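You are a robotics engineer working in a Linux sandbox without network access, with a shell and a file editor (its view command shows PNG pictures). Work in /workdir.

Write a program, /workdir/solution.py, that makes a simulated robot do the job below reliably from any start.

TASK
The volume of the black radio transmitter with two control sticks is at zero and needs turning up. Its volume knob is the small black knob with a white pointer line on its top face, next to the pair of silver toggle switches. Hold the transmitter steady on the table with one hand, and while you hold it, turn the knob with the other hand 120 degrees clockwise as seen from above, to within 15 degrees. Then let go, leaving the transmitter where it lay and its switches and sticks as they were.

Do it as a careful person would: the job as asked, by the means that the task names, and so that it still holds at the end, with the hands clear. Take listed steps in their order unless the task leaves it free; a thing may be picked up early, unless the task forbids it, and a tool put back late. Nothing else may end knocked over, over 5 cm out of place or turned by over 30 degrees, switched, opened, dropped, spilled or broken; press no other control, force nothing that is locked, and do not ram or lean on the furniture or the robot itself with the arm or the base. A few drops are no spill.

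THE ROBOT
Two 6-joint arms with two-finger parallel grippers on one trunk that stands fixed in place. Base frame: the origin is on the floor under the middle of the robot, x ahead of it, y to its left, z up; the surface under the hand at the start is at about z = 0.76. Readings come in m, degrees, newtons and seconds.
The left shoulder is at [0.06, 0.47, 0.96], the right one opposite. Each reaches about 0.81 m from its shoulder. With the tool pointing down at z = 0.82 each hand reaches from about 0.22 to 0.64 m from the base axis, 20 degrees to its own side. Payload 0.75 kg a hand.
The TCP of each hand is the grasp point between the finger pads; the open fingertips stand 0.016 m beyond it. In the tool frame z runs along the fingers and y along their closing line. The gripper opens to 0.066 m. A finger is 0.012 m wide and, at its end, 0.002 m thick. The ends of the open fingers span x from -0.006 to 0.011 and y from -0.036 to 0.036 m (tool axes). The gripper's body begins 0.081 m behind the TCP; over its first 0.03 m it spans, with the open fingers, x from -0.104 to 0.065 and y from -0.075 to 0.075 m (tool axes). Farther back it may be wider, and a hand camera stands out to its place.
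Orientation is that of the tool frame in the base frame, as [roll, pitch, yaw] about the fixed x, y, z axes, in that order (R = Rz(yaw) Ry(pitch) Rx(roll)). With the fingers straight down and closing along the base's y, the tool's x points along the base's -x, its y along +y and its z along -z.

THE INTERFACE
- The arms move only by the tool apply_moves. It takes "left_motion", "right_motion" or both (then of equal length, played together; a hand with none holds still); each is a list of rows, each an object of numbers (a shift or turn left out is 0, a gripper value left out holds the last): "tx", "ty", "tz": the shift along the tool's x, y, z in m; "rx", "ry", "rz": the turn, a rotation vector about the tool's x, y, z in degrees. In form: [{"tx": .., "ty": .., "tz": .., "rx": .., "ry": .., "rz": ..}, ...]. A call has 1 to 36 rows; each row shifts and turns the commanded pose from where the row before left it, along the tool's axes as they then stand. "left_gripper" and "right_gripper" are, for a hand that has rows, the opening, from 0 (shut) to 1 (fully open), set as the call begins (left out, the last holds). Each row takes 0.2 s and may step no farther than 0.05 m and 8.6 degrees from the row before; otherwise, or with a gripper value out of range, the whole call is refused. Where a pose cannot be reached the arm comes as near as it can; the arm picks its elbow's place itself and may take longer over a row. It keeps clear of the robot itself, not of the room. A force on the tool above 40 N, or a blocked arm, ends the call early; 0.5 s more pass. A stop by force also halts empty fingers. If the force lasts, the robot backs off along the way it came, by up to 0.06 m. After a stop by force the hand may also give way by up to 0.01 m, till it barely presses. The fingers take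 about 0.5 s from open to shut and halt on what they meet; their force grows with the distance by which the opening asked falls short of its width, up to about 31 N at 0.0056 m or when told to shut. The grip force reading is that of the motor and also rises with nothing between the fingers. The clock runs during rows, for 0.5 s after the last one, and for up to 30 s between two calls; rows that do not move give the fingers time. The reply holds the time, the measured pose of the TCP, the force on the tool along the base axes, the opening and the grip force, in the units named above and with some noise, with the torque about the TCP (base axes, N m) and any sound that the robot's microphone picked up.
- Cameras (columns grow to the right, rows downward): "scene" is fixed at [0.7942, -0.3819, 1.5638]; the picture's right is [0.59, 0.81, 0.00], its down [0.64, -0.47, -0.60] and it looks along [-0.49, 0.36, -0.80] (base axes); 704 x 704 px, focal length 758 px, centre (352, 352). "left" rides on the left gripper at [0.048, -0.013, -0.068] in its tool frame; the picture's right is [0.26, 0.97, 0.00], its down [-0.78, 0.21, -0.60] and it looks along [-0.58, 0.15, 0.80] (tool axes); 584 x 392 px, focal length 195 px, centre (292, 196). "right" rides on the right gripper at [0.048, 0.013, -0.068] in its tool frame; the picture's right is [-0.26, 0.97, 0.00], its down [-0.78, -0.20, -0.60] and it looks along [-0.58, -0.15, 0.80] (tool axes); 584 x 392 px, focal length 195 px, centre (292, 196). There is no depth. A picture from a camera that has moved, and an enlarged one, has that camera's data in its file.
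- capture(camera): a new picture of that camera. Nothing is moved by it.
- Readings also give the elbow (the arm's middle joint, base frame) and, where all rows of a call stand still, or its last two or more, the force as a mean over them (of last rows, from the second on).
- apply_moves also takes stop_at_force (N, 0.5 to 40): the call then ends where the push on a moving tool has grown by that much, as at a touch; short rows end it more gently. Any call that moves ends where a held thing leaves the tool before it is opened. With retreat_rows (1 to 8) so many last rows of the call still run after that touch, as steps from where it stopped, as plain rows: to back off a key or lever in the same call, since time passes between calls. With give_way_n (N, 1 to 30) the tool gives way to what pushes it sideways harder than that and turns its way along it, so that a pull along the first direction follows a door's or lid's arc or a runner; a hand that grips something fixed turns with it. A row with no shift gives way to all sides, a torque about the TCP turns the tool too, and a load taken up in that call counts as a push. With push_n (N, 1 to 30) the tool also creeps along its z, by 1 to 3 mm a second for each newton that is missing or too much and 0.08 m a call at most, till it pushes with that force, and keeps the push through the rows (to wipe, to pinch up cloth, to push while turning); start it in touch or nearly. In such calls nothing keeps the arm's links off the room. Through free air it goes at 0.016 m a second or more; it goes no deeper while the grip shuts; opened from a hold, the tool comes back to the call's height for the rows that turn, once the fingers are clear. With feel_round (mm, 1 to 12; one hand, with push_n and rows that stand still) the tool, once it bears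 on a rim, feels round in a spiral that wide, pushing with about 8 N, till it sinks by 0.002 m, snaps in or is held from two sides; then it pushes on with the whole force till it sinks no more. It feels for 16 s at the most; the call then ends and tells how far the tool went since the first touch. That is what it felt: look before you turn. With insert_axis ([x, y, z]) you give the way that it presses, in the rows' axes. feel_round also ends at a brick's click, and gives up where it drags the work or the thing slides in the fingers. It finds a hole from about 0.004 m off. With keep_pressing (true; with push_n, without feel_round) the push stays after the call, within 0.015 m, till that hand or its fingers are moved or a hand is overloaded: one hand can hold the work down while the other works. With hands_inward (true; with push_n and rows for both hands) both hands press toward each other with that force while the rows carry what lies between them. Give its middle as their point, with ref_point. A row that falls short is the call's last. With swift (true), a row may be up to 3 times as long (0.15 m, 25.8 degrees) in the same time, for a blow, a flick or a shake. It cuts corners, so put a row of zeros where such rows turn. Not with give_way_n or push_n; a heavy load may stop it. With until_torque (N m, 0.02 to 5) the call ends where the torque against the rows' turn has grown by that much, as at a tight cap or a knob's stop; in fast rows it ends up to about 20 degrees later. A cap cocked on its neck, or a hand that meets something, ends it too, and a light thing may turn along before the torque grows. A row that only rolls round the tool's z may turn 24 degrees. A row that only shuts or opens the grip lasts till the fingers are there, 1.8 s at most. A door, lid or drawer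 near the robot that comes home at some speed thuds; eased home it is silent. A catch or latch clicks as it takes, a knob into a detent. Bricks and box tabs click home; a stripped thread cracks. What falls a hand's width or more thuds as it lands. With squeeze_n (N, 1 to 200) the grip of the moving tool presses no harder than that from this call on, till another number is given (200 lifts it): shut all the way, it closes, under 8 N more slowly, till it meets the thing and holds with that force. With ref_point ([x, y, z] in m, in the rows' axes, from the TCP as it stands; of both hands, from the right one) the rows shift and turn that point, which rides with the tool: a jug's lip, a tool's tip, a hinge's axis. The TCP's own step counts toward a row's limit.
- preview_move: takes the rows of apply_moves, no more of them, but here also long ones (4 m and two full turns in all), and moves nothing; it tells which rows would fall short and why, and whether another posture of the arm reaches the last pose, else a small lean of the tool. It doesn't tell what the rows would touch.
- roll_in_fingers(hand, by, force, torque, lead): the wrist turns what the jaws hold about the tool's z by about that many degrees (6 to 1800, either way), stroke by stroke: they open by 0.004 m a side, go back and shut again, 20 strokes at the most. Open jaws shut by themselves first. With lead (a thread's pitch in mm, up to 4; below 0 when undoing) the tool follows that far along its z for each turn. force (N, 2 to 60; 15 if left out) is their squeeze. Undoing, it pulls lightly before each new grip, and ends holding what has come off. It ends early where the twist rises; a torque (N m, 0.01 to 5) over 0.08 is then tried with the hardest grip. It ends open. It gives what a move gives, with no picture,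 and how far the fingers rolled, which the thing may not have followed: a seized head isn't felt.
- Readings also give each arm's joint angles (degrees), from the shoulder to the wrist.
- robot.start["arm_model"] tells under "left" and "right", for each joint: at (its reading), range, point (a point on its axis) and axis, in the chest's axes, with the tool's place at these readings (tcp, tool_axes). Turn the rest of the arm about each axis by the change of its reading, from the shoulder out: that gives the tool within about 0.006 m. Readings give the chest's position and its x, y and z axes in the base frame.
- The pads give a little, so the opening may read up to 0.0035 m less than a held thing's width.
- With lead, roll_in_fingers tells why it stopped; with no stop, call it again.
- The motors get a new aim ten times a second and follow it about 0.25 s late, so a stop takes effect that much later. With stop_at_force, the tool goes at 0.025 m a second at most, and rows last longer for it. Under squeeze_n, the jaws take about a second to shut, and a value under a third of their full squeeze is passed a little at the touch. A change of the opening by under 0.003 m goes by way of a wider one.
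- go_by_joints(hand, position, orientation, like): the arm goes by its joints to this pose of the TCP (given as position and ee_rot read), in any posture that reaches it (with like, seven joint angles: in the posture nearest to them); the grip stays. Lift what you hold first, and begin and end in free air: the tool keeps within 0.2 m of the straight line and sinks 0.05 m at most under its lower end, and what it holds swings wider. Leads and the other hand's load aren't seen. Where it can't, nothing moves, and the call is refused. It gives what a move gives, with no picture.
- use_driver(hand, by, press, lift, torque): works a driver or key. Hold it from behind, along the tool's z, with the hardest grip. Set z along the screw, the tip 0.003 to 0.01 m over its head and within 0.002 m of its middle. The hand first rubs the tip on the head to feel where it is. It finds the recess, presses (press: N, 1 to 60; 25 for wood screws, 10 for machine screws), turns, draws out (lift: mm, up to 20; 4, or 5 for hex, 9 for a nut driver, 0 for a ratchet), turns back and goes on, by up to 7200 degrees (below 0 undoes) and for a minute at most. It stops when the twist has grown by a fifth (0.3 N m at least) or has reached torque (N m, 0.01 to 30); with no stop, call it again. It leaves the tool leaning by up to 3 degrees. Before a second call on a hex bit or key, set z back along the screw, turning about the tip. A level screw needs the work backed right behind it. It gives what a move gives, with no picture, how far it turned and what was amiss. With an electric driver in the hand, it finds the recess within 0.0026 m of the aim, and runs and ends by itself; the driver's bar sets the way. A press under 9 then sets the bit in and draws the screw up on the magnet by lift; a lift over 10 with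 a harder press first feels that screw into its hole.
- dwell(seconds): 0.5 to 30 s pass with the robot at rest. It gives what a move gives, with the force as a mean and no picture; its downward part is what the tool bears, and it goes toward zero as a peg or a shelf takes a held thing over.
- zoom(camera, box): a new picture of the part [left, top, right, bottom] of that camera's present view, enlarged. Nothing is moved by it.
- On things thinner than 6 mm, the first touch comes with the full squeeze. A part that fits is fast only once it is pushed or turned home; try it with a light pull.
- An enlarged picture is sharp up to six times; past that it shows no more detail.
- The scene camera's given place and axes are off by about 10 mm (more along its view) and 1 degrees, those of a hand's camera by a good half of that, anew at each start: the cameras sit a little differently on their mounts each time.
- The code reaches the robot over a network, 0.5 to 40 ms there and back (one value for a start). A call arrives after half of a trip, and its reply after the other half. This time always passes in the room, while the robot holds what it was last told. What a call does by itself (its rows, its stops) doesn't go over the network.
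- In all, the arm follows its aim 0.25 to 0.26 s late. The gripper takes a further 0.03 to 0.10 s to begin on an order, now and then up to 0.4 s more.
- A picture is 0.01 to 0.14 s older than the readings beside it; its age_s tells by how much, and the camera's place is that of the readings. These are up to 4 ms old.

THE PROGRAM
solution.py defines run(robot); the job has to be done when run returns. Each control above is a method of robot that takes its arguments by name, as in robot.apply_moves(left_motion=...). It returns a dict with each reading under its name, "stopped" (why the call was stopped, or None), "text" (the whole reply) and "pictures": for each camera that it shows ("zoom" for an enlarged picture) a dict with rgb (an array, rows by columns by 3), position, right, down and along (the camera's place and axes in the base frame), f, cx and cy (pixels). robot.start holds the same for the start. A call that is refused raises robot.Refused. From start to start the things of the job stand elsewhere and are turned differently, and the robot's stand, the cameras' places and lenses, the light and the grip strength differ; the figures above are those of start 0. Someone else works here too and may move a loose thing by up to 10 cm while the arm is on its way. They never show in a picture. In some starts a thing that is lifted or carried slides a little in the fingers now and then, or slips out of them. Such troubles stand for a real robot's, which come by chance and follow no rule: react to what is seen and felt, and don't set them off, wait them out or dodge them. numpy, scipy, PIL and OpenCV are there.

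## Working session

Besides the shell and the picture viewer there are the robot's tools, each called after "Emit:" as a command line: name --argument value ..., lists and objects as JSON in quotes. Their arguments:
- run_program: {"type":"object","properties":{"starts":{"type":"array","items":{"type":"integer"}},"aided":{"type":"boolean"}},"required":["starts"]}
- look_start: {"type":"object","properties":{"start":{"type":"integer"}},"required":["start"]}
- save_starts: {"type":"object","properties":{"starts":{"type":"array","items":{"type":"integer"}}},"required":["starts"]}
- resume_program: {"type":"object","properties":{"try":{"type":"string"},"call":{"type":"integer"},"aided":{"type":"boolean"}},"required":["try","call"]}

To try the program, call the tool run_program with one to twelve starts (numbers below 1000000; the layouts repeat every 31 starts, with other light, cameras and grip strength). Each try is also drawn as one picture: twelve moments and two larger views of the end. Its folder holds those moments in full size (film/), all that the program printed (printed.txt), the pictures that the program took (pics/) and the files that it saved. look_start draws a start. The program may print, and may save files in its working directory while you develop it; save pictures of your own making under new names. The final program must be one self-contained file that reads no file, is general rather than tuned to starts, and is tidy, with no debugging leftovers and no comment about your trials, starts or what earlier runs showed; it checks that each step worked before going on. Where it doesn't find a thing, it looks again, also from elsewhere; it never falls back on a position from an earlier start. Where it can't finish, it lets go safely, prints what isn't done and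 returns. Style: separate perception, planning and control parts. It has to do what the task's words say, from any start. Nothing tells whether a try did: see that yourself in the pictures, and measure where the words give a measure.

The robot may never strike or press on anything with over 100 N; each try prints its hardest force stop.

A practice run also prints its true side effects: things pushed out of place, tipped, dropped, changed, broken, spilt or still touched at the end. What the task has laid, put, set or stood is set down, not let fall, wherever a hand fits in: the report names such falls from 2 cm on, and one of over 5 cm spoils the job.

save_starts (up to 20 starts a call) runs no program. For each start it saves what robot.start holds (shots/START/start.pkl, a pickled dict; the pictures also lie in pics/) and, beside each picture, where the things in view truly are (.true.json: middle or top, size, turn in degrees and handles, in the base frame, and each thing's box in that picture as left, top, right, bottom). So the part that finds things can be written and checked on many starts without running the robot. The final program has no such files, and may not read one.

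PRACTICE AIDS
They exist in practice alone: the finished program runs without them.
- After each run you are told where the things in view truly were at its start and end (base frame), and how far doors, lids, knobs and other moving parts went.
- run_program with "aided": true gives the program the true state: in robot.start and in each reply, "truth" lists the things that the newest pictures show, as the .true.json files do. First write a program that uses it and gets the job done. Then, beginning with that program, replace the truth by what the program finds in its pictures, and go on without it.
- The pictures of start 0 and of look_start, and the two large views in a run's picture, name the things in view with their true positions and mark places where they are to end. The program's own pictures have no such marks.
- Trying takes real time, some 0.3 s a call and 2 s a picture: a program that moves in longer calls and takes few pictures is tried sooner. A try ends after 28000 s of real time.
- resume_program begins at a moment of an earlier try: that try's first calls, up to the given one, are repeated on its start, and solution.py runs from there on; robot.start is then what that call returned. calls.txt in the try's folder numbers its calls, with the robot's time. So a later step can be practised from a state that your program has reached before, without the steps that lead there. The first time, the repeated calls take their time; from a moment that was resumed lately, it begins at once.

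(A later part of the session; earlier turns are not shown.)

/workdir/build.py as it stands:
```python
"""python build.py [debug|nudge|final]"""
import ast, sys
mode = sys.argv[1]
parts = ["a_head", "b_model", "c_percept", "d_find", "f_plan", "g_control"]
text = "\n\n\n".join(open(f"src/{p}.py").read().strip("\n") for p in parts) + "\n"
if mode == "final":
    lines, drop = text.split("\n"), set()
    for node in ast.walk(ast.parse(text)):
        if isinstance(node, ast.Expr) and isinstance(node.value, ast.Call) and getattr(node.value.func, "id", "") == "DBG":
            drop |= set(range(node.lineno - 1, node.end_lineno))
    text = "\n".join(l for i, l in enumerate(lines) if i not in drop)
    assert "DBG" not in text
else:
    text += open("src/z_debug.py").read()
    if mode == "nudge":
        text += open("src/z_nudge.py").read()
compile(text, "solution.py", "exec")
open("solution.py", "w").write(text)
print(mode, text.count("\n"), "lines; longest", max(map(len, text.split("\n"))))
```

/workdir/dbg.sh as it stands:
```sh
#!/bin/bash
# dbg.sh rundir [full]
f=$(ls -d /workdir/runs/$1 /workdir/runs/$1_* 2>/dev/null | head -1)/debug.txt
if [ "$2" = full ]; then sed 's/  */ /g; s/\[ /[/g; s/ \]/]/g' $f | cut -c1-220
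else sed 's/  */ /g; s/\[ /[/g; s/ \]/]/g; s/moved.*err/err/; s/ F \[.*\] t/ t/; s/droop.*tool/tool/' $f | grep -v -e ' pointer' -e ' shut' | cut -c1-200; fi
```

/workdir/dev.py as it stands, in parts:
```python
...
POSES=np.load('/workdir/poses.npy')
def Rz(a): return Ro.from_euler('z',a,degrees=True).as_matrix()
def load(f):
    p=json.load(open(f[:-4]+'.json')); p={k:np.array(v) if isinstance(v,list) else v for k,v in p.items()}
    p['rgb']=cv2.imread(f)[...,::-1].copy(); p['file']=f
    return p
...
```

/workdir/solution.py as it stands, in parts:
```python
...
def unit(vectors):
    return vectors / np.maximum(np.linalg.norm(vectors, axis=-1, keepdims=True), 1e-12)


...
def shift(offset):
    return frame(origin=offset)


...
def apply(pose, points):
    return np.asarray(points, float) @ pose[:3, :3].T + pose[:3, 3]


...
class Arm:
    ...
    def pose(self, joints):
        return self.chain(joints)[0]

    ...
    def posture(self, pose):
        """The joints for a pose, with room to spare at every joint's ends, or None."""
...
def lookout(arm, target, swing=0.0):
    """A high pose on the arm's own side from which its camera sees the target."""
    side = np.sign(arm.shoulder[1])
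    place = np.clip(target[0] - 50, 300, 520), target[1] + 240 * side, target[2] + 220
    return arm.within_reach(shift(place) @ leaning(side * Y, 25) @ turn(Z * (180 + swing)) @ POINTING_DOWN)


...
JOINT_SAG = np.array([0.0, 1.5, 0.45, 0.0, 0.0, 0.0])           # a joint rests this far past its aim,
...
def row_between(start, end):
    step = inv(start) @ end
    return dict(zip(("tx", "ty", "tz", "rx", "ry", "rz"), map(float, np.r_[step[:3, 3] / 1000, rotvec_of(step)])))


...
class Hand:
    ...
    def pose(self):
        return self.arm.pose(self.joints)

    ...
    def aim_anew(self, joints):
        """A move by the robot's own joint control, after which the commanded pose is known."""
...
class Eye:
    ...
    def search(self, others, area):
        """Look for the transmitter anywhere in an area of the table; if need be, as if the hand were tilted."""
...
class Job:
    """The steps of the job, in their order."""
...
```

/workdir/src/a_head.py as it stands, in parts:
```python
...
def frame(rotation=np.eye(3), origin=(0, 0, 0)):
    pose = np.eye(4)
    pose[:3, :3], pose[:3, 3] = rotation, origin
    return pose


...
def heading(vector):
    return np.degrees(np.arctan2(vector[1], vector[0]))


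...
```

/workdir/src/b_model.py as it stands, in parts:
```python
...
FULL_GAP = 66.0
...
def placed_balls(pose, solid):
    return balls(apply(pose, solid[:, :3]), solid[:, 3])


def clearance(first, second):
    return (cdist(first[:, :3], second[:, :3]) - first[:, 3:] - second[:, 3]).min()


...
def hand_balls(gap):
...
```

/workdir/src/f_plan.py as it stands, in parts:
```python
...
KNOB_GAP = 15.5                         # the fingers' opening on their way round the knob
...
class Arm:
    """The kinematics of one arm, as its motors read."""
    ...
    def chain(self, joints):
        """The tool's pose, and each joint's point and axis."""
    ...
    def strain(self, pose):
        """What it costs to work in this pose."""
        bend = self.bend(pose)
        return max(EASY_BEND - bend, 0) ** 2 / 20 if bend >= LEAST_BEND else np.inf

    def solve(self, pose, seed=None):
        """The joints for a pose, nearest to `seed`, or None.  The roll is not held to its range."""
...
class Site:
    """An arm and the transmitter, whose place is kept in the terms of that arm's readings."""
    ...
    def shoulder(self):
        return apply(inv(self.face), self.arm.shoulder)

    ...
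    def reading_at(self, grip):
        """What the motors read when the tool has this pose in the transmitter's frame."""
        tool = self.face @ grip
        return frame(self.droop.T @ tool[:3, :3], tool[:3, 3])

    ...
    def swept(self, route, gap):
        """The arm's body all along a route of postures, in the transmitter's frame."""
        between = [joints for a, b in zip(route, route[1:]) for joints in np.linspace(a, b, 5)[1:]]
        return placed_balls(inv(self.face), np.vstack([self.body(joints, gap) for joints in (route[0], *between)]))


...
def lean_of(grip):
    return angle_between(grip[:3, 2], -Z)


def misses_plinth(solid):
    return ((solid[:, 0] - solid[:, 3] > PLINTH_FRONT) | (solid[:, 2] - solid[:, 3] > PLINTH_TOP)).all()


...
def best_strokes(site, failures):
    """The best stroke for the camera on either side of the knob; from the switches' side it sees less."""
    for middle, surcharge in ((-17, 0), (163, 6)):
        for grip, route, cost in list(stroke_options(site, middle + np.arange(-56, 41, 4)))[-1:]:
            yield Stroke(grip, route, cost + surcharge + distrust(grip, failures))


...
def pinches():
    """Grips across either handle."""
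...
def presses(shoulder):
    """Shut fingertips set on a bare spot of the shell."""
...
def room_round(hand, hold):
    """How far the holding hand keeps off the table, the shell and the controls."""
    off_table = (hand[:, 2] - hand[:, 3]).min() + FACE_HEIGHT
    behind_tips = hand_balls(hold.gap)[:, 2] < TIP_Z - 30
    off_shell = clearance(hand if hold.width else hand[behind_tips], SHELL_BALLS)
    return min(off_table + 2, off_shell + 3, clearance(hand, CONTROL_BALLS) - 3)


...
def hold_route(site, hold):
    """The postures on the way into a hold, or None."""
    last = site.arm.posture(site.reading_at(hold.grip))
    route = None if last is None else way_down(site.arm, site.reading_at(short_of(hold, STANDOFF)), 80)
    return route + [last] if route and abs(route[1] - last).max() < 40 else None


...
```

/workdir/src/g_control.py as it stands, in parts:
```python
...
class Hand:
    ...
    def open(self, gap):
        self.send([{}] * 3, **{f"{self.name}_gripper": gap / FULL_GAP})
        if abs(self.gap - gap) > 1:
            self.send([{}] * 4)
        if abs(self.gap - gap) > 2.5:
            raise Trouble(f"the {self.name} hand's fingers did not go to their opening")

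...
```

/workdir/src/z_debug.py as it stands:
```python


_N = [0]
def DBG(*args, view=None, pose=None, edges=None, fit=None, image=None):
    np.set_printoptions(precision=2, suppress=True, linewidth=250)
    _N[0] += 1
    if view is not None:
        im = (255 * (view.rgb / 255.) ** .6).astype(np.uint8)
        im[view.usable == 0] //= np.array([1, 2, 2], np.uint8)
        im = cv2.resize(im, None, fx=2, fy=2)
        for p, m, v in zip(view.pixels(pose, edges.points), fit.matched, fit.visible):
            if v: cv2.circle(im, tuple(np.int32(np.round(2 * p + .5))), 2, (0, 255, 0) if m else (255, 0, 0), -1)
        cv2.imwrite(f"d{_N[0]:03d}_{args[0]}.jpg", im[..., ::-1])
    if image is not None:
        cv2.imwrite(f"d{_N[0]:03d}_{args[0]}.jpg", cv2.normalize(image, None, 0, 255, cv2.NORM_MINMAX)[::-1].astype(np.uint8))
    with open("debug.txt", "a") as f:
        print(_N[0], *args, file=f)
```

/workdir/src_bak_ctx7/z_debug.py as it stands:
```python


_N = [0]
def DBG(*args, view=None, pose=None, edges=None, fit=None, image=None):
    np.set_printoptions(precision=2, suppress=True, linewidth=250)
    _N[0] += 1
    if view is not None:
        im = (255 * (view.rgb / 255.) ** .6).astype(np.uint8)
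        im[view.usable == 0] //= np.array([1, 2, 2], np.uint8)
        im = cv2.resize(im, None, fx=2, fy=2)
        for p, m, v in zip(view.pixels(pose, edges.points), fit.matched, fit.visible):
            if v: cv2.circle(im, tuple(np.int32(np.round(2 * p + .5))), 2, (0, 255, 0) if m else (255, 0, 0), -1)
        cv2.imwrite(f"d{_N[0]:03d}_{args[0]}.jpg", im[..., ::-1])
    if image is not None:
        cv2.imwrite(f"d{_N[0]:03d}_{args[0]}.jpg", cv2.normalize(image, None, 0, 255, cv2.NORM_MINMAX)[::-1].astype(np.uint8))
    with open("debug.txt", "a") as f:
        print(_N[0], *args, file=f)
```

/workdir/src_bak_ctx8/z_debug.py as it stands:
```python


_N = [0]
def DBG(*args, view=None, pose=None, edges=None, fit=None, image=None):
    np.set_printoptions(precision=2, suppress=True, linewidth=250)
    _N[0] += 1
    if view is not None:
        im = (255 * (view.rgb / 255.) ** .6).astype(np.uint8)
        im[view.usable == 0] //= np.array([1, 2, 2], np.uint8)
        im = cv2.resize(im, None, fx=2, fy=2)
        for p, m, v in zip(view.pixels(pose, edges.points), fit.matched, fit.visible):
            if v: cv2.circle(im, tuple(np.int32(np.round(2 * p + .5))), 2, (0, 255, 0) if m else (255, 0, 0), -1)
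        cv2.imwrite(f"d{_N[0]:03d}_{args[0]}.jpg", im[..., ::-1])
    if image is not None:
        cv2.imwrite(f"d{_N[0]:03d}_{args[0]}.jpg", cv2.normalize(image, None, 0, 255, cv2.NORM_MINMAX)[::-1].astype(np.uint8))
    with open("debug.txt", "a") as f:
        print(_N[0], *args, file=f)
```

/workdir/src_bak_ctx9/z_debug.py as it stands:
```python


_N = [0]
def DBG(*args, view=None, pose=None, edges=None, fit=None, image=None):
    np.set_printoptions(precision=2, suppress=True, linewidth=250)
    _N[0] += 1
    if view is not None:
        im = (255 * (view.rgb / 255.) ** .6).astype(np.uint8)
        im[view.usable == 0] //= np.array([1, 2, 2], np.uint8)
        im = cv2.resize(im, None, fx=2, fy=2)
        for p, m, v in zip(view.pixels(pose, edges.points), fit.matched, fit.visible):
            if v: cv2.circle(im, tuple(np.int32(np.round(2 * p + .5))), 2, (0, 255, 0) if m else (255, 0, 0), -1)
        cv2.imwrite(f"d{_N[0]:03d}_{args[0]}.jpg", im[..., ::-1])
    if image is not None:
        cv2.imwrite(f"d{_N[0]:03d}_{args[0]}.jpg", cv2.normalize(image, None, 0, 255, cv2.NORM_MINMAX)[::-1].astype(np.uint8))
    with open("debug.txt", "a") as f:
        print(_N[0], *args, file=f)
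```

```bash
cd /workdir && python build.py debug && python - <<'EOF'
import glob, pickle, numpy as np, solution as S
np.set_printoptions(precision=1, suppress=True, linewidth=200)
rows=[]
for f in glob.glob('shots/*/start.pkl'):
    s=pickle.load(open(f,'rb')); n=int(f.split('/')[1])
    for name in ('left','right'):
        rows.append((s[name+'_joint angles'][3], n, n%31, name, s[name+'_position'], s[name+'_joint angles']))
rows.sort()
print(len(rows))
for r in rows[:16]: print(r)
s=pickle.load(open('shots/125/start.pkl','rb'))
a=S.Arm(s,'right')
for e in (2,4,6,8,10,11,12,13,14,16,20,30):
    j=a.home.copy(); j[2]=e
    print(e, round(np.linalg.norm(a.chain(j)[1][4]-a.shoulder),2))
EOF
```

```text
debug 1264 lines; longest 169
120
(10.3, 125, 1, 'right', [0.2896, 0.0102, 1.0444], [64.4, 51.3, 0.0, 10.3, 0.0, 119.2, 64.3])
(16.2, 15, 15, 'right', [0.2898, 0.0085, 1.0461], [64.3, 48.2, 0.0, 16.2, 0.0, 116.5, 64.2])
(42.1, 156, 1, 'right', [0.2896, -0.0182, 1.0452], [63.1, 34.3, 0.0, 42.1, 0.0, 104.5, 63.0])
(44.8, 187, 1, 'right', [0.289, -0.0231, 1.045], [62.9, 32.7, 0.0, 44.8, 0.0, 103.3, 62.8])
(49.1, 23, 23, 'left', [0.2884, 0.0318, 1.046], [62.5, 30.1, 0.0, 49.1, 0.1, 101.6, 62.4])
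(49.5, 209, 23, 'left', [0.2882, 0.0325, 1.0461], [62.4, 29.9, 0.0, 49.5, 0.1, 101.4, 62.3])
(50.5, 0, 0, 'left', [0.2836, 0.0614, 1.0859], [61.3, 24.6, 0.0, 50.5, 0.0, 105.8, 61.2])
(51.5, 39, 8, 'right', [0.2855, -0.0523, 1.0695], [61.6, 25.9, 0.0, 51.5, 0.0, 103.4, 61.5])
(55.2, 30, 30, 'left', [0.276, 0.0889, 1.1088], [60.4, 18.6, 0.0, 55.2, 0.1, 106.9, 60.3])
(57.6, 204, 18, 'right', [0.2852, -0.0517, 1.0458], [61.7, 25.0, 0.0, 57.6, 0.0, 98.3, 61.6])
(57.6, 205, 19, 'left', [0.2806, 0.0732, 1.0795], [60.9, 20.9, 0.0, 57.6, 0.0, 102.3, 60.8])
(59.9, 213, 27, 'left', [0.2745, 0.0952, 1.1006], [60.2, 16.6, 0.0, 59.9, 0.0, 104.3, 60.2])
(60.1, 207, 21, 'right', [0.2783, -0.0819, 1.0823], [60.6, 18.9, 0.0, 60.1, 0.0, 101.7, 60.5])
(60.4, 35, 4, 'right', [0.2762, -0.0891, 1.0912], [60.4, 17.5, 0.0, 60.4, 0.1, 102.7, 60.4])
(60.5, 9, 9, 'right', [0.2837, -0.0592, 1.0467], [61.4, 23.1, 0.0, 60.5, 0.0, 97.2, 61.3])
(60.6, 31, 0, 'left', [0.2788, 0.0812, 1.0789], [60.6, 19.0, 0.0, 60.6, 0.0, 101.2, 60.5])
2 603.86
4 604.61
6 605.19
8 605.58
10 605.78
11 605.82
12 605.8
13 605.74
14 605.64
16 605.29
20 604.04
30 597.7
```

```bash
cd /workdir && python build.py debug && cat >> solution.py <<'EOF'


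def run(robot):
    np.set_printoptions(precision=1, suppress=True)
    job = Job(robot)
    hand = job.hands["right"]
    def go(tag, joints):
        t = job.link.readings["time"]
        try:
            hand.aim_anew(np.array(joints, float))
        except Trouble as e:
            print(tag, "trouble", e)
        print(tag, "want", np.array(joints), "got", hand.joints, round(job.link.readings["time"] - t, 1))
        return abs(hand.joints - joints).max() < 6
    goal = hand.arm.posture(lookout(hand.arm, np.array([341, 210, 811.5]), 0))
    home = hand.joints
    go("plain", goal)
    print(robot.preview_move(right_motion=[row_between(hand.pose, hand.arm.pose(goal))])["text"])
    if go("flex", home + (0, -15, 25, 0, -10, 0)): return
    if go("far", home + (-40, -45, 80, 0, -35, -40)): return
    go("home", home - JOINT_SAG)
    out = unit(apply(hand.pose, hand.arm.wrist_in_tool) - hand.arm.shoulder)
    for d in (8, 8):
        r = robot.apply_moves(right_motion=[row_between(hand.pose, shift(d * out) @ hand.pose), {}, {}])
        job.link.readings = r
        print("stretch", hand.joints, r["stopped"], [l for l in r["text"].splitlines() if "reach" in l])
    if go("after stretch", goal): return
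EOF
```

```text
debug 1264 lines; longest 169
```

Emit:
run_program --starts '[125]'

```text
start 125: the program ran to its end; ended at 11 s after 8 calls; force stops 0; side effects: none; picture: runs/035_start125/film.png
truly, at the start (base frame, m): radio transmitter middle [0.336, 0.206, 0.786], turned -164.0 degrees; transmitter volume knob middle [0.4, 0.144, 0.815], turned to 0.0 degrees (shut 0.0, open 240.0); transmitter backlight switch middle [0.3, 0.122, 0.82], turned to -22.0 degrees (shut -22.0, open 22.0); pitch stick middle [0.285, 0.165, 0.83], turned to 0.0 degrees (shut 0.0, open 25.0); roll gimbal middle [0.285, 0.165, 0.811], turned to -0.0 degrees (shut 0.0, open 25.0); transmitter arm switch middle [0.416, 0.141, 0.82], turned to -22.0 degrees (shut -22.0, open 22.0); transmitter mode switch middle [0.417, 0.158, 0.82], turned to -22.0 degrees (shut -22.0, open 22.0); throttle stick middle [0.397, 0.206, 0.828], turned to -25.0 degrees (shut -25.0, open 25.0); transmitter power button middle [0.311, 0.223, 0.816], slid to -0.0 (shut 0.0, open 0.001); transmitter calibrate button middle [0.351, 0.234, 0.816], slid to -0.0 (shut 0.0, open 0.001); transmitter bind button middle [0.325, 0.227, 0.816], slid to -0.0 (shut 0.0, open 0.001); yaw gimbal middle [0.399, 0.197, 0.811], turned to 0.0 degrees (shut 0.0, open 25.0); transmitter beeper button middle [0.338, 0.23, 0.816], slid to -0.0 (shut 0.0, open 0.001)
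truly, at the end (base frame, m): radio transmitter middle [0.336, 0.206, 0.786], turned -164.0 degrees; transmitter volume knob middle [0.4, 0.144, 0.815], turned to 0.0 degrees (shut 0.0, open 240.0); transmitter backlight switch middle [0.3, 0.122, 0.82], turned to -22.0 degrees (shut -22.0, open 22.0); pitch stick middle [0.285, 0.165, 0.83], turned to 0.0 degrees (shut 0.0, open 25.0); roll gimbal middle [0.285, 0.165, 0.811], turned to -0.0 degrees (shut 0.0, open 25.0); transmitter arm switch middle [0.416, 0.141, 0.82], turned to -22.0 degrees (shut -22.0, open 22.0); transmitter mode switch middle [0.417, 0.158, 0.82], turned to -22.0 degrees (shut -22.0, open 22.0); throttle stick middle [0.397, 0.206, 0.828], turned to -25.0 degrees (shut -25.0, open 25.0); transmitter power button middle [0.311, 0.223, 0.816], slid to -0.0 (shut 0.0, open 0.001); yaw gimbal middle [0.399, 0.197, 0.811], turned to 0.0 degrees (shut 0.0, open 25.0); transmitter calibrate button middle [0.351, 0.234, 0.816], slid to -0.0 (shut 0.0, open 0.001); transmitter bind button middle [0.325, 0.227, 0.816], slid to -0.0 (shut 0.0, open 0.001); transmitter beeper button middle [0.338, 0.23, 0.816], slid to -0.0 (shut 0.0, open 0.001)
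truly, parts that move: transmitter volume knob turns from 0 (shut) to 240 (open) degrees: 0 at the start, 0 to 0 on the way, 0 at the end; transmitter backlight switch turns from -22 (shut) to 22 (open) degrees: -22 at the start, -22 to -22 on the way, -22 at the end; pitch stick turns from 0 (shut) to 25 (open) degrees: 0 at the start, 0 to 0 on the way, 0 at the end; roll gimbal turns from 0 (shut) to 25 (open) degrees: -0 at the start, -0 to -0 on the way, -0 at the end; transmitter arm switch turns from -22 (shut) to 22 (open) degrees: -22 at the start, -22 to -22 on the way, -22 at the end; transmitter mode switch turns from -22 (shut) to 22 (open) degrees: -22 at the start, -22 to -22 on the way, -22 at the end; throttle stick turns from -25 (shut) to 25 (open) degrees: -25 at the start, -25 to -25 on the way, -25 at the end; transmitter power button slides from 0 (shut) to 1 (open) mm: -0 at the start, -0 to -0 on the way, -0 at the end
plain want [56.  13.9 80.7 15.2 65.  52. ] got [ 60.   55.    1.9   9.1 118.3  61.2] 2.2
every row is in reach
flex want [ 64.5  36.3  35.3   0.  109.2  64.3] got [ 64.3  54.9   1.9   0.2 126.6  64.2] 1.7
far want [24.5  6.3 90.3  0.  84.2 24.3] got [ 28.   56.5   1.   -0.3 127.1  27.7] 1.8
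home want [ 64.5  49.8   9.8   0.  119.2  64.3] got [ 64.3  52.6   9.5   0.1 119.6  64.2] 2.2
stretch [ 64.3  52.6   9.6   0.1 119.5  64.2] None ['right hand out of reach, approached as far as the arm can: row 1 (row 1: the arm is stretched; short by 0.008 m and 0.0 degrees)']
stretch [ 64.3  52.6   9.6   0.1 119.5  64.2] None ['right hand out of reach, approached as far as the arm can: row 1 (row 1: the arm is stretched; short by 0.008 m and 0.0 degrees)']
after stretch want [56.  13.9 80.7 15.2 65.  52. ] got [ 60.4  54.7   1.9   8.4 118.8  61.7] 2.0
```

```bash
cd /workdir && python build.py debug && cat >> solution.py <<'EOF'


def run(robot):
    np.set_printoptions(precision=1, suppress=True)
    job = Job(robot)
    hand = job.hands["right"]
    def go(tag, joints):
        t = job.link.readings["time"]
        try:
            hand.aim_anew(np.array(joints, float))
        except Trouble as e:
            print(tag, "trouble", e)
        print(tag, "want", np.array(joints), "got", hand.joints, hand.pose[:3, 3], round(job.link.readings["time"] - t, 1))
        return abs(hand.joints - joints).max() < 6
    goal = hand.arm.posture(lookout(hand.arm, np.array([341, 210, 811.5]), 0))
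    home = hand.joints
    home[4] = hand.arm.high[4] - 1
    go("wrist", home + (0, -3, 0, 0, 0, 0))
    go("flex", home + (0, -21, 30, 0, 0, 0))
    go("goal", goal)
EOF
python - <<'EOF'
import glob,re,numpy as np
for d in sorted(glob.glob('/workdir/runs/02[689]_*')+glob.glob('/workdir/runs/031_*')):
    L=open(d+'/debug.txt').read().splitlines()
    P=[l for l in L if ' PLAN ' in l]
    if not P: continue
    p=P[0]; turner=p.split()[2]
    J=[np.array(x.split(),float) for x in re.findall(r'\[([^\]]*)\]',p)]
    F={'left':[], 'right':[]}
    for l in L:
        m=re.search(r' (left|right) moved .* F \[([^\]]*)\]',l)
        if m: F[m.group(1)].append(np.linalg.norm([float(x) for x in m.group(2).split(',')]))
    holder='left' if turner=='right' else 'right'
    n=int(d.split('start')[1])
    print(d[14:], 'L',n%31,'T',turner,'lean %.0f'%float(p.split()[4]),'bend %.0f'%J[0][2],'Fmax %.0f'%max(F[turner] or [0]),'| H bend %.0f'%J[-1][2],'Fmax %.0f'%max(F[holder] or [0]), 'stops',sum('passed its limit' in l and 'HELD' in l for l in L))
EOF
```

```text
debug 1264 lines; longest 169
026_start108 L 15 T left lean 0 bend 105 Fmax 8 | H bend 50 Fmax 15 stops 0
026_start119 L 26 T left lean 0 bend 105 Fmax 9 | H bend 51 Fmax 19 stops 0
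026_start120 L 27 T right lean 8 bend 45 Fmax 23 | H bend 49 Fmax 23 stops 0
026_start49 L 18 T right lean 16 bend 51 Fmax 23 | H bend 108 Fmax 10 stops 0
026_start51 L 20 T left lean 4 bend 62 Fmax 22 | H bend 46 Fmax 26 stops 0
026_start52 L 21 T left lean 8 bend 50 Fmax 23 | H bend 45 Fmax 22 stops 0
026_start53 L 22 T right lean 16 bend 52 Fmax 21 | H bend 59 Fmax 19 stops 0
026_start55 L 24 T left lean 16 bend 47 Fmax 21 | H bend 49 Fmax 25 stops 0
026_start61 L 30 T left lean 8 bend 50 Fmax 24 | H bend 48 Fmax 22 stops 0
026_start62 L 0 T right lean 4 bend 44 Fmax 20 | H bend 60 Fmax 13 stops 0
026_start63 L 1 T left lean 4 bend 89 Fmax 14 | H bend 85 Fmax 14 stops 0
026_start71 L 9 T right lean 28 bend 44 Fmax 22 | H bend 109 Fmax 7 stops 0
028_start35 L 4 T left lean 4 bend 55 Fmax 25 | H bend 52 Fmax 27 stops 0
028_start44 L 13 T left lean 4 bend 71 Fmax 15 | H bend 57 Fmax 21 stops 0
028_start48 L 17 T left lean 12 bend 43 Fmax 27 | H bend 95 Fmax 11 stops 0
028_start50 L 19 T left lean 8 bend 50 Fmax 20 | H bend 69 Fmax 21 stops 0
028_start54 L 23 T right lean 0 bend 81 Fmax 15 | H bend 68 Fmax 16 stops 0
028_start56 L 25 T left lean 4 bend 58 Fmax 22 | H bend 41 Fmax 26 stops 0
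028_start59 L 28 T left lean 0 bend 76 Fmax 15 | H bend 107 Fmax 9 stops 0
028_start60 L 29 T right lean 4 bend 57 Fmax 27 | H bend 83 Fmax 11 stops 0
029_start102 L 9 T right lean 28 bend 43 Fmax 31 | H bend 107 Fmax 11 stops 0
029_start113 L 20 T left lean 4 bend 57 Fmax 19 | H bend 41 Fmax 26 stops 0
029_start114 L 21 T left lean 12 bend 47 Fmax 27 | H bend 46 Fmax 22 stops 0
029_start139 L 15 T left lean 0 bend 106 Fmax 14 | H bend 51 Fmax 18 stops 0
029_start140 L 16 T left lean 16 bend 46 Fmax 31 | H bend 57 Fmax 14 stops 0
029_start150 L 26 T left lean 0 bend 107 Fmax 7 | H bend 55 Fmax 20 stops 0
029_start151 L 27 T right lean 8 bend 47 Fmax 27 | H bend 49 Fmax 23 stops 0
029_start93 L 0 T right lean 12 bend 57 Fmax 20 | H bend 53 Fmax 19 stops 0
029_start94 L 1 T left lean 4 bend 87 Fmax 12 | H bend 85 Fmax 15 stops 0
029_start99 L 6 T right lean 4 bend 50 Fmax 30 | H bend 56 Fmax 17 stops 0
031_start106 L 13 T left lean 4 bend 71 Fmax 18 | H bend 57 Fmax 29 stops 0
031_start125 L 1 T right lean 20 bend 41 Fmax 0 | H bend 123 Fmax 5 stops 0
031_start133 L 9 T right lean 28 bend 44 Fmax 39 | H bend 108 Fmax 33 stops 15
031_start170 L 15 T left lean 0 bend 108 Fmax 14 | H bend 66 Fmax 20 stops 0
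031_start182 L 27 T right lean 8 bend 46 Fmax 24 | H bend 50 Fmax 25 stops 0
031_start66 L 4 T left lean 0 bend 74 Fmax 26 | H bend 52 Fmax 24 stops 0
```

Emit:
run_program --starts '[125]'

```text
start 125: the program ran to its end; ended at 4 s after 3 calls; force stops 0; side effects: none; picture: runs/036_start125/film.png
truly, at the start (base frame, m): radio transmitter middle [0.336, 0.206, 0.786], turned -164.0 degrees; transmitter volume knob middle [0.4, 0.144, 0.815], turned to 0.0 degrees (shut 0.0, open 240.0); transmitter backlight switch middle [0.3, 0.122, 0.82], turned to -22.0 degrees (shut -22.0, open 22.0); pitch stick middle [0.285, 0.165, 0.83], turned to 0.0 degrees (shut 0.0, open 25.0); roll gimbal middle [0.285, 0.165, 0.811], turned to -0.0 degrees (shut 0.0, open 25.0); transmitter arm switch middle [0.416, 0.141, 0.82], turned to -22.0 degrees (shut -22.0, open 22.0); transmitter mode switch middle [0.417, 0.158, 0.82], turned to -22.0 degrees (shut -22.0, open 22.0); throttle stick middle [0.397, 0.206, 0.828], turned to -25.0 degrees (shut -25.0, open 25.0); transmitter power button middle [0.311, 0.223, 0.816], slid to -0.0 (shut 0.0, open 0.001); transmitter calibrate button middle [0.351, 0.234, 0.816], slid to -0.0 (shut 0.0, open 0.001); transmitter bind button middle [0.325, 0.227, 0.816], slid to -0.0 (shut 0.0, open 0.001); yaw gimbal middle [0.399, 0.197, 0.811], turned to 0.0 degrees (shut 0.0, open 25.0); transmitter beeper button middle [0.338, 0.23, 0.816], slid to -0.0 (shut 0.0, open 0.001)
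truly, at the end (base frame, m): radio transmitter middle [0.336, 0.206, 0.786], turned -164.0 degrees; transmitter volume knob middle [0.4, 0.144, 0.815], turned to 0.0 degrees (shut 0.0, open 240.0); transmitter backlight switch middle [0.3, 0.122, 0.82], turned to -22.0 degrees (shut -22.0, open 22.0); pitch stick middle [0.285, 0.165, 0.83], turned to 0.0 degrees (shut 0.0, open 25.0); roll gimbal middle [0.285, 0.165, 0.811], turned to -0.0 degrees (shut 0.0, open 25.0); transmitter arm switch middle [0.416, 0.141, 0.82], turned to -22.0 degrees (shut -22.0, open 22.0); transmitter mode switch middle [0.417, 0.158, 0.82], turned to -22.0 degrees (shut -22.0, open 22.0); throttle stick middle [0.397, 0.206, 0.828], turned to -25.0 degrees (shut -25.0, open 25.0); transmitter calibrate button middle [0.351, 0.234, 0.816], slid to -0.0 (shut 0.0, open 0.001); yaw gimbal middle [0.399, 0.197, 0.811], turned to 0.0 degrees (shut 0.0, open 25.0); transmitter power button middle [0.311, 0.223, 0.816], slid to -0.0 (shut 0.0, open 0.001); transmitter beeper button middle [0.338, 0.23, 0.816], slid to -0.0 (shut 0.0, open 0.001); transmitter bind button middle [0.325, 0.227, 0.816], slid to -0.0 (shut 0.0, open 0.001)
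truly, parts that move: transmitter volume knob turns from 0 (shut) to 240 (open) degrees: 0 at the start, 0 to 0 on the way, 0 at the end; transmitter backlight switch turns from -22 (shut) to 22 (open) degrees: -22 at the start, -22 to -22 on the way, -22 at the end; pitch stick turns from 0 (shut) to 25 (open) degrees: 0 at the start, 0 to 0 on the way, 0 at the end; roll gimbal turns from 0 (shut) to 25 (open) degrees: -0 at the start, -0 to -0 on the way, -0 at the end; transmitter arm switch turns from -22 (shut) to 22 (open) degrees: -22 at the start, -22 to -22 on the way, -22 at the end; transmitter mode switch turns from -22 (shut) to 22 (open) degrees: -22 at the start, -22 to -22 on the way, -22 at the end; throttle stick turns from -25 (shut) to 25 (open) degrees: -25 at the start, -25 to -25 on the way, -25 at the end; transmitter power button slides from 0 (shut) to 1 (open) mm: -0 at the start, -0 to -0 on the way, -0 at the end
wrist want [ 64.5  48.3  10.3   0.  125.   64.3] got [ 64.5  50.1  12.   -0.1 123.7  64.4] [ 281.8   -7.  1048.1] 0.9
flex want [ 64.5  30.3  40.3   0.  125.   64.3] got [ 64.5  32.6  40.2   0.2 124.5  64.5] [ 248.7  -73.6 1078.2] 1.2
goal want [56.  13.9 80.7 15.2 65.  52. ] got [56.1 16.2 80.6 15.  65.2 52.2] [ 300.5  -28.  1011.5] 1.9
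```

```bash
cd /workdir && ./dbg.sh 031_start133 full | sed -n '171,$p' | grep -e PLAN -e TROUBLE -e 'HELD UP' -e 'line up' -e POINTER -e shut | sed 's/(the readings.*//; s/; the commanded.*//' | cut -c1-170 | awk '{ if ($2=="POINTER") {p=$4; next} if ($2=="line") print $0, "turned", p; else print }' | head -90; cat t_plan.py
```

```text
174 line up [-0.14 -0.12 -1.19] turned 30.0
180 line up [-0.21 1.26 0.87] turned 27.0
185 line up [0.07 0.55 1.07] turned 27.0
188 shut 10.7 10.7 14.3
197 line up [-0.24 0.8 2.96] turned 47.0
203 line up [-0.36 -0.16 0.57] turned 48.0
206 shut 10.5 9.0 8.6
207 HELD UP stopped in row 1 (right hand): the held thing left the tool
208 TROUBLE a move was held up (stopped in row 1 (right hand): the held thing left the tool
210 HELD UP stopped in row 3 (right hand): the force on the tool passed its limit at 40 N 
211 HELD UP stopped in row 3 (right hand): the force on the tool passed its limit at 40 N 
223 PLAN right lean 27.999999999999996 -26.27836802321369 [54.75 61.12 38.36 0.96 52.04 131.64] hold [87.04 -57.07 -25.] 0.0 29.0 [29.69 27.95 107.58 -3.75 46.45 -76.27]
234 shut 25.8 25.8 16.3
248 line up [0.91 0.02 -5.02] turned 77.0
255 line up [-0.52 1.88 -2.6] turned 76.0
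261 line up [0.89 0.15 1.95] turned 76.0
267 line up [-0.89 0.3 5.42] turned 76.0
270 HELD UP stopped in row 3 (right hand): the force on the tool passed its limit at 40 N 
272 HELD UP stopped in row 4 (right hand): the force on the tool passed its limit at 40 N 
279 line up [0.05 -0.72 1.05] turned 76.0
284 line up [1.52 -1.05 1.44] turned 75.0
289 HELD UP stopped in row 4 (right hand): the force on the tool passed its limit at 40 N 
295 line up [0.07 0.02 0.99] turned 76.0
298 shut 11.1 11.1 12.6
307 line up [2.83 -0.32 0.97] turned 94.0
317 line up [-0.88 -1.32 1.88] turned 92.0
323 line up [-0.65 -0.3 0.79] turned 91.0
326 shut 11.299999999999999 11.2 13.3
331 HELD UP stopped in row 4 (right hand): the force on the tool passed its limit at 40 N 
332 HELD UP stopped in row 3 (right hand): the force on the tool passed its limit at 40 N 
333 TROUBLE a move was held up (stopped in row 3 (right hand): the force on the tool passed its limit at 40 N 
335 HELD UP stopped in row 4 (right hand): the force on the tool passed its limit at 40 N 
348 PLAN right lean 27.999999999999996 161.0870378637323 [55.09 60.1 40. 0.66 51.33 -55.22] hold [-88.36 -62.93 -25.] 0.0 29.0 [30.01 60.01 44.44 -2.79 77.52 75.94]
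359 shut 25.9 25.9 16.7
373 line up [0.32 -1.3 -0.84] turned 124.0
379 line up [1.58 1.21 0.23] turned 124.0
385 line up [-0.54 0. -2.25] turned 124.0
391 line up [0.03 -0.37 2.59] turned 125.0
401 line up [-0.14 0.63 1.05] turned 124.0
406 line up [-0.01 0.8 1.3] turned 126.0
416 line up [-0.94 1.88 0.73] turned 126.0
426 line up [1.31 -1.19 1.58] turned 124.0
436 line up [1.26 -1.17 1.32] turned 123.0
446 line up [0.14 -0.56 1.38] turned 124.0
456 line up [-1.28 -0.46 1.33] turned 125.0
461 HELD UP stopped in row 4 (right hand): the force on the tool passed its limit at 40 N 
463 TROUBLE the turning hand does not line up with the knob
465 HELD UP stopped in row 4 (right hand): the force on the tool passed its limit at 40 N 
466 HELD UP stopped in row 5 (right hand): the force on the tool passed its limit at 40 N 
from dev import *
import time,sys
exec(''.join(open(f'src/{f}.py').read() for f in('a_head','b_model','f_plan')))
for i in map(int,sys.argv[1:]):
    s=pickle.load(open(f'shots/{i}/start.pkl','rb')); sites=[Site(Arm(s,h)) for h in('left','right')]
    P=POSES[i%31]; TX=frame(Rz(P[2]),[P[0]*1000,P[1]*1000,811.5]); t=time.time()
    for a in sites: a.face=TX
    post={a.name:a.arm.posture(lookout(a.arm,TX[:3,3])) for a in sites}
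    fails=[]
    for rep in range(int(os.environ.get('REPS',1))):
        try: p=plan_job(sites,post,fails)
        except Trouble as e: print(i,e); continue
        a=sites[p.turner=='right']; b=sites[p.turner!='right']; g=p.hold.grip
        room=clearance(a.swept([post[a.name],*p.stroke.route],KNOB_GAP),b.swept(p.hold_route[-1:],p.hold.gap))
        k=p.stroke.grip; fails.append(k if os.environ.get('WHAT')=='stroke' else g)
        print(i,round(P[2]),p.turner[0],'lean',round(lean_of(k)),'ask',round(np.degrees(k[2,1])),'hd',round(heading(k[:3,0])),'elb',round(p.stroke.route[-1][2]),'c',round(p.stroke.cost),'| hold',g[:3,3].round(),'lean',round(lean_of(g)),'w',p.hold.width,'c',round(p.cost-p.stroke.cost),'elb',round(p.hold_route[-1][2]),round(p.hold_route[1][2]),'apart',round(room),'room',round(room_round(placed_balls(g,hand_balls(p.hold.gap)),p.hold)),round(time.time()-t),flush=True)
```

```bash
cd /workdir && cat > t_why2.py <<'EOF'
from dev import *
import time,sys,collections
exec(''.join(open(f'src/{f}.py').read() for f in('a_head','b_model','f_plan')))
np.set_printoptions(precision=0,suppress=True,linewidth=200)
i=int(sys.argv[1])
s=pickle.load(open(f'shots/{i}/start.pkl','rb')); sites=[Site(Arm(s,h)) for h in('left','right')]
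P=POSES[i%31]; TX=frame(Rz(P[2]),[P[0]*1000,P[1]*1000,811.5])
for a in sites: a.face=TX
post={a.name:a.arm.posture(lookout(a.arm,TX[:3,3])) for a in sites}
for a in sites:
    print(a.name,'shoulder',a.shoulder())
    for st in best_strokes(a,[]): print('  stroke',round(st.cost),'lean',round(lean_of(st.grip)),'ask',round(np.degrees(st.grip[2,1])),'hd',round(heading(st.grip[:3,0])),st.route[-1])
turner,holder=sites
for stroke in best_strokes(turner,[]):
    waiting = turner.swept([post[turner.name]], FULL_GAP)
    turning = turner.swept([post[turner.name], *stroke.route], KNOB_GAP)
    why=collections.Counter(); rows=[]
    for hold in [*pinches(), *presses(holder.shoulder())]:
        key=(tuple(np.round(apply(hold.grip,Z*16)/25)*25) if not hold.width else 'pinch')
        st=holder.arm.strain(holder.reading_at(hold.grip))
        if st==np.inf: why[key,'reach']+=1; continue
        hand=placed_balls(hold.grip,hand_balls(hold.gap))
        room,apart=room_round(hand,hold),clearance(turning,hand)
        if room<5: why[key,'room']+=1; continue
        if apart<15: why[key,'apart']+=1; rows.append((round(apart),'apart',round(lean_of(hold.grip)),round(room))); continue
        if not misses_plinth(placed_balls(holder.face, hand)): why[key,'plinth']+=1; continue
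        route=hold_route(holder,hold)
        if not route:
            j=holder.arm.solve(holder.reading_at(hold.grip))
            why[key,'route']+=1; rows.append((round(apart),'route',round(lean_of(hold.grip)),round(heading(-hold.grip[:3,2])),round(room),j)); continue
        a1,a2=clearance(turning, holder.swept(route[-1:], hold.gap)),clearance(waiting, holder.swept([post[holder.name], *route], hold.gap))
        why[key,'ok' if a1>15 and a2>25 else 'arms']+=1; rows.append((round(apart),'end',round(a1),round(a2),round(lean_of(hold.grip)),route[-1]))
    print('stroke hd',round(heading(stroke.grip[:3,0])))
    for k,v in why.items(): print('  ',k,v)
    for r in sorted(rows,key=lambda r:-r[0])[:10]: print('    ',r)
EOF
python t_why2.py 9
```

```text
left shoulder [486. -37. 148.]
  stroke 1 lean 4 ask 0 hd -17 [ 44.  43.  68.  -0.  65. -21.]
  stroke 23 lean 16 ask 1 hd 147 [ 41.  36.  83.  10.  47. 134.]
right shoulder [-15. 758. 148.]
  stroke 132 lean 28 ask 24 hd -26 [ 55.  58.  44.   0.  50. 132.]
  stroke 142 lean 28 ask -25 hd 161 [ 55.  59.  43.  -0.  51. -55.]
stroke hd -17
   ('pinch', 'reach') 1092
   ((np.float64(25.0), np.float64(50.0), np.float64(0.0)), 'reach') 230
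   ((np.float64(0.0), np.float64(50.0), np.float64(0.0)), 'reach') 9
   ((np.float64(25.0), np.float64(75.0), np.float64(0.0)), 'reach') 4
   ((np.float64(25.0), np.float64(50.0), np.float64(0.0)), 'apart') 307
   ((np.float64(0.0), np.float64(50.0), np.float64(0.0)), 'apart') 11
   ((np.float64(25.0), np.float64(75.0), np.float64(0.0)), 'apart') 9
   ((np.float64(25.0), np.float64(50.0), np.float64(0.0)), 'room') 39
   ((np.float64(25.0), np.float64(50.0), np.float64(0.0)), 'plinth') 4
   ((np.float64(25.0), np.float64(75.0), np.float64(0.0)), 'plinth') 1
   ((np.float64(75.0), np.float64(-25.0), np.float64(-0.0)), 'reach') 569
   ((np.float64(75.0), np.float64(-50.0), np.float64(-0.0)), 'reach') 48
   ((np.float64(75.0), np.float64(-25.0), np.float64(-0.0)), 'room') 6
   ((np.float64(-75.0), np.float64(-25.0), np.float64(-0.0)), 'reach') 567
   ((np.float64(-75.0), np.float64(-50.0), np.float64(-0.0)), 'reach') 49
   ((np.float64(-75.0), np.float64(-25.0), np.float64(-0.0)), 'room') 9
   ((np.float64(75.0), np.float64(-50.0), np.float64(-25.0)), 'reach') 481
   ((np.float64(100.0), np.float64(-50.0), np.float64(-25.0)), 'reach') 96
   ((np.float64(100.0), np.float64(-50.0), np.float64(-0.0)), 'reach') 12
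   ((np.float64(-100.0), np.float64(-50.0), np.float64(-25.0)), 'reach') 102
   ((np.float64(-75.0), np.float64(-50.0), np.float64(-25.0)), 'reach') 477
   ((np.float64(-100.0), np.float64(-50.0), np.float64(-0.0)), 'reach') 12
     (13, 'apart', 70, 10)
     (13, 'apart', 70, 8)
     (12, 'apart', 75, 12)
     (9, 'apart', 75, 15)
     (9, 'apart', 75, 13)
     (8, 'apart', 65, 15)
     (8, 'apart', 70, 5)
     (7, 'apart', 65, 8)
     (7, 'apart', 75, 11)
     (6, 'apart', 75, 7)
stroke hd 147
   ('pinch', 'reach') 1092
   ((np.float64(25.0), np.float64(50.0), np.float64(0.0)), 'reach') 230
   ((np.float64(0.0), np.float64(50.0), np.float64(0.0)), 'reach') 9
   ((np.float64(25.0), np.float64(75.0), np.float64(0.0)), 'reach') 4
   ((np.float64(25.0), np.float64(50.0), np.float64(0.0)), 'apart') 307
   ((np.float64(0.0), np.float64(50.0), np.float64(0.0)), 'apart') 11
   ((np.float64(25.0), np.float64(75.0), np.float64(0.0)), 'apart') 9
   ((np.float64(25.0), np.float64(50.0), np.float64(0.0)), 'room') 39
   ((np.float64(25.0), np.float64(50.0), np.float64(0.0)), 'plinth') 4
   ((np.float64(25.0), np.float64(75.0), np.float64(0.0)), 'plinth') 1
   ((np.float64(75.0), np.float64(-25.0), np.float64(-0.0)), 'reach') 569
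   ((np.float64(75.0), np.float64(-50.0), np.float64(-0.0)), 'reach') 48
   ((np.float64(75.0), np.float64(-25.0), np.float64(-0.0)), 'room') 6
   ((np.float64(-75.0), np.float64(-25.0), np.float64(-0.0)), 'reach') 567
   ((np.float64(-75.0), np.float64(-50.0), np.float64(-0.0)), 'reach') 49
   ((np.float64(-75.0), np.float64(-25.0), np.float64(-0.0)), 'room') 9
   ((np.float64(75.0), np.float64(-50.0), np.float64(-25.0)), 'reach') 481
   ((np.float64(100.0), np.float64(-50.0), np.float64(-25.0)), 'reach') 96
   ((np.float64(100.0), np.float64(-50.0), np.float64(-0.0)), 'reach') 12
   ((np.float64(-100.0), np.float64(-50.0), np.float64(-25.0)), 'reach') 102
   ((np.float64(-75.0), np.float64(-50.0), np.float64(-25.0)), 'reach') 477
   ((np.float64(-100.0), np.float64(-50.0), np.float64(-0.0)), 'reach') 12
     (14, 'apart', 70, 14)
     (14, 'apart', 75, 12)
     (14, 'apart', 75, 7)
     (13, 'apart', 75, 15)
     (12, 'apart', 75, 13)
     (12, 'apart', 75, 11)
     (12, 'apart', 75, 12)
     (9, 'apart', 70, 11)
     (9, 'apart', 70, 5)
     (9, 'apart', 70, 8)
```

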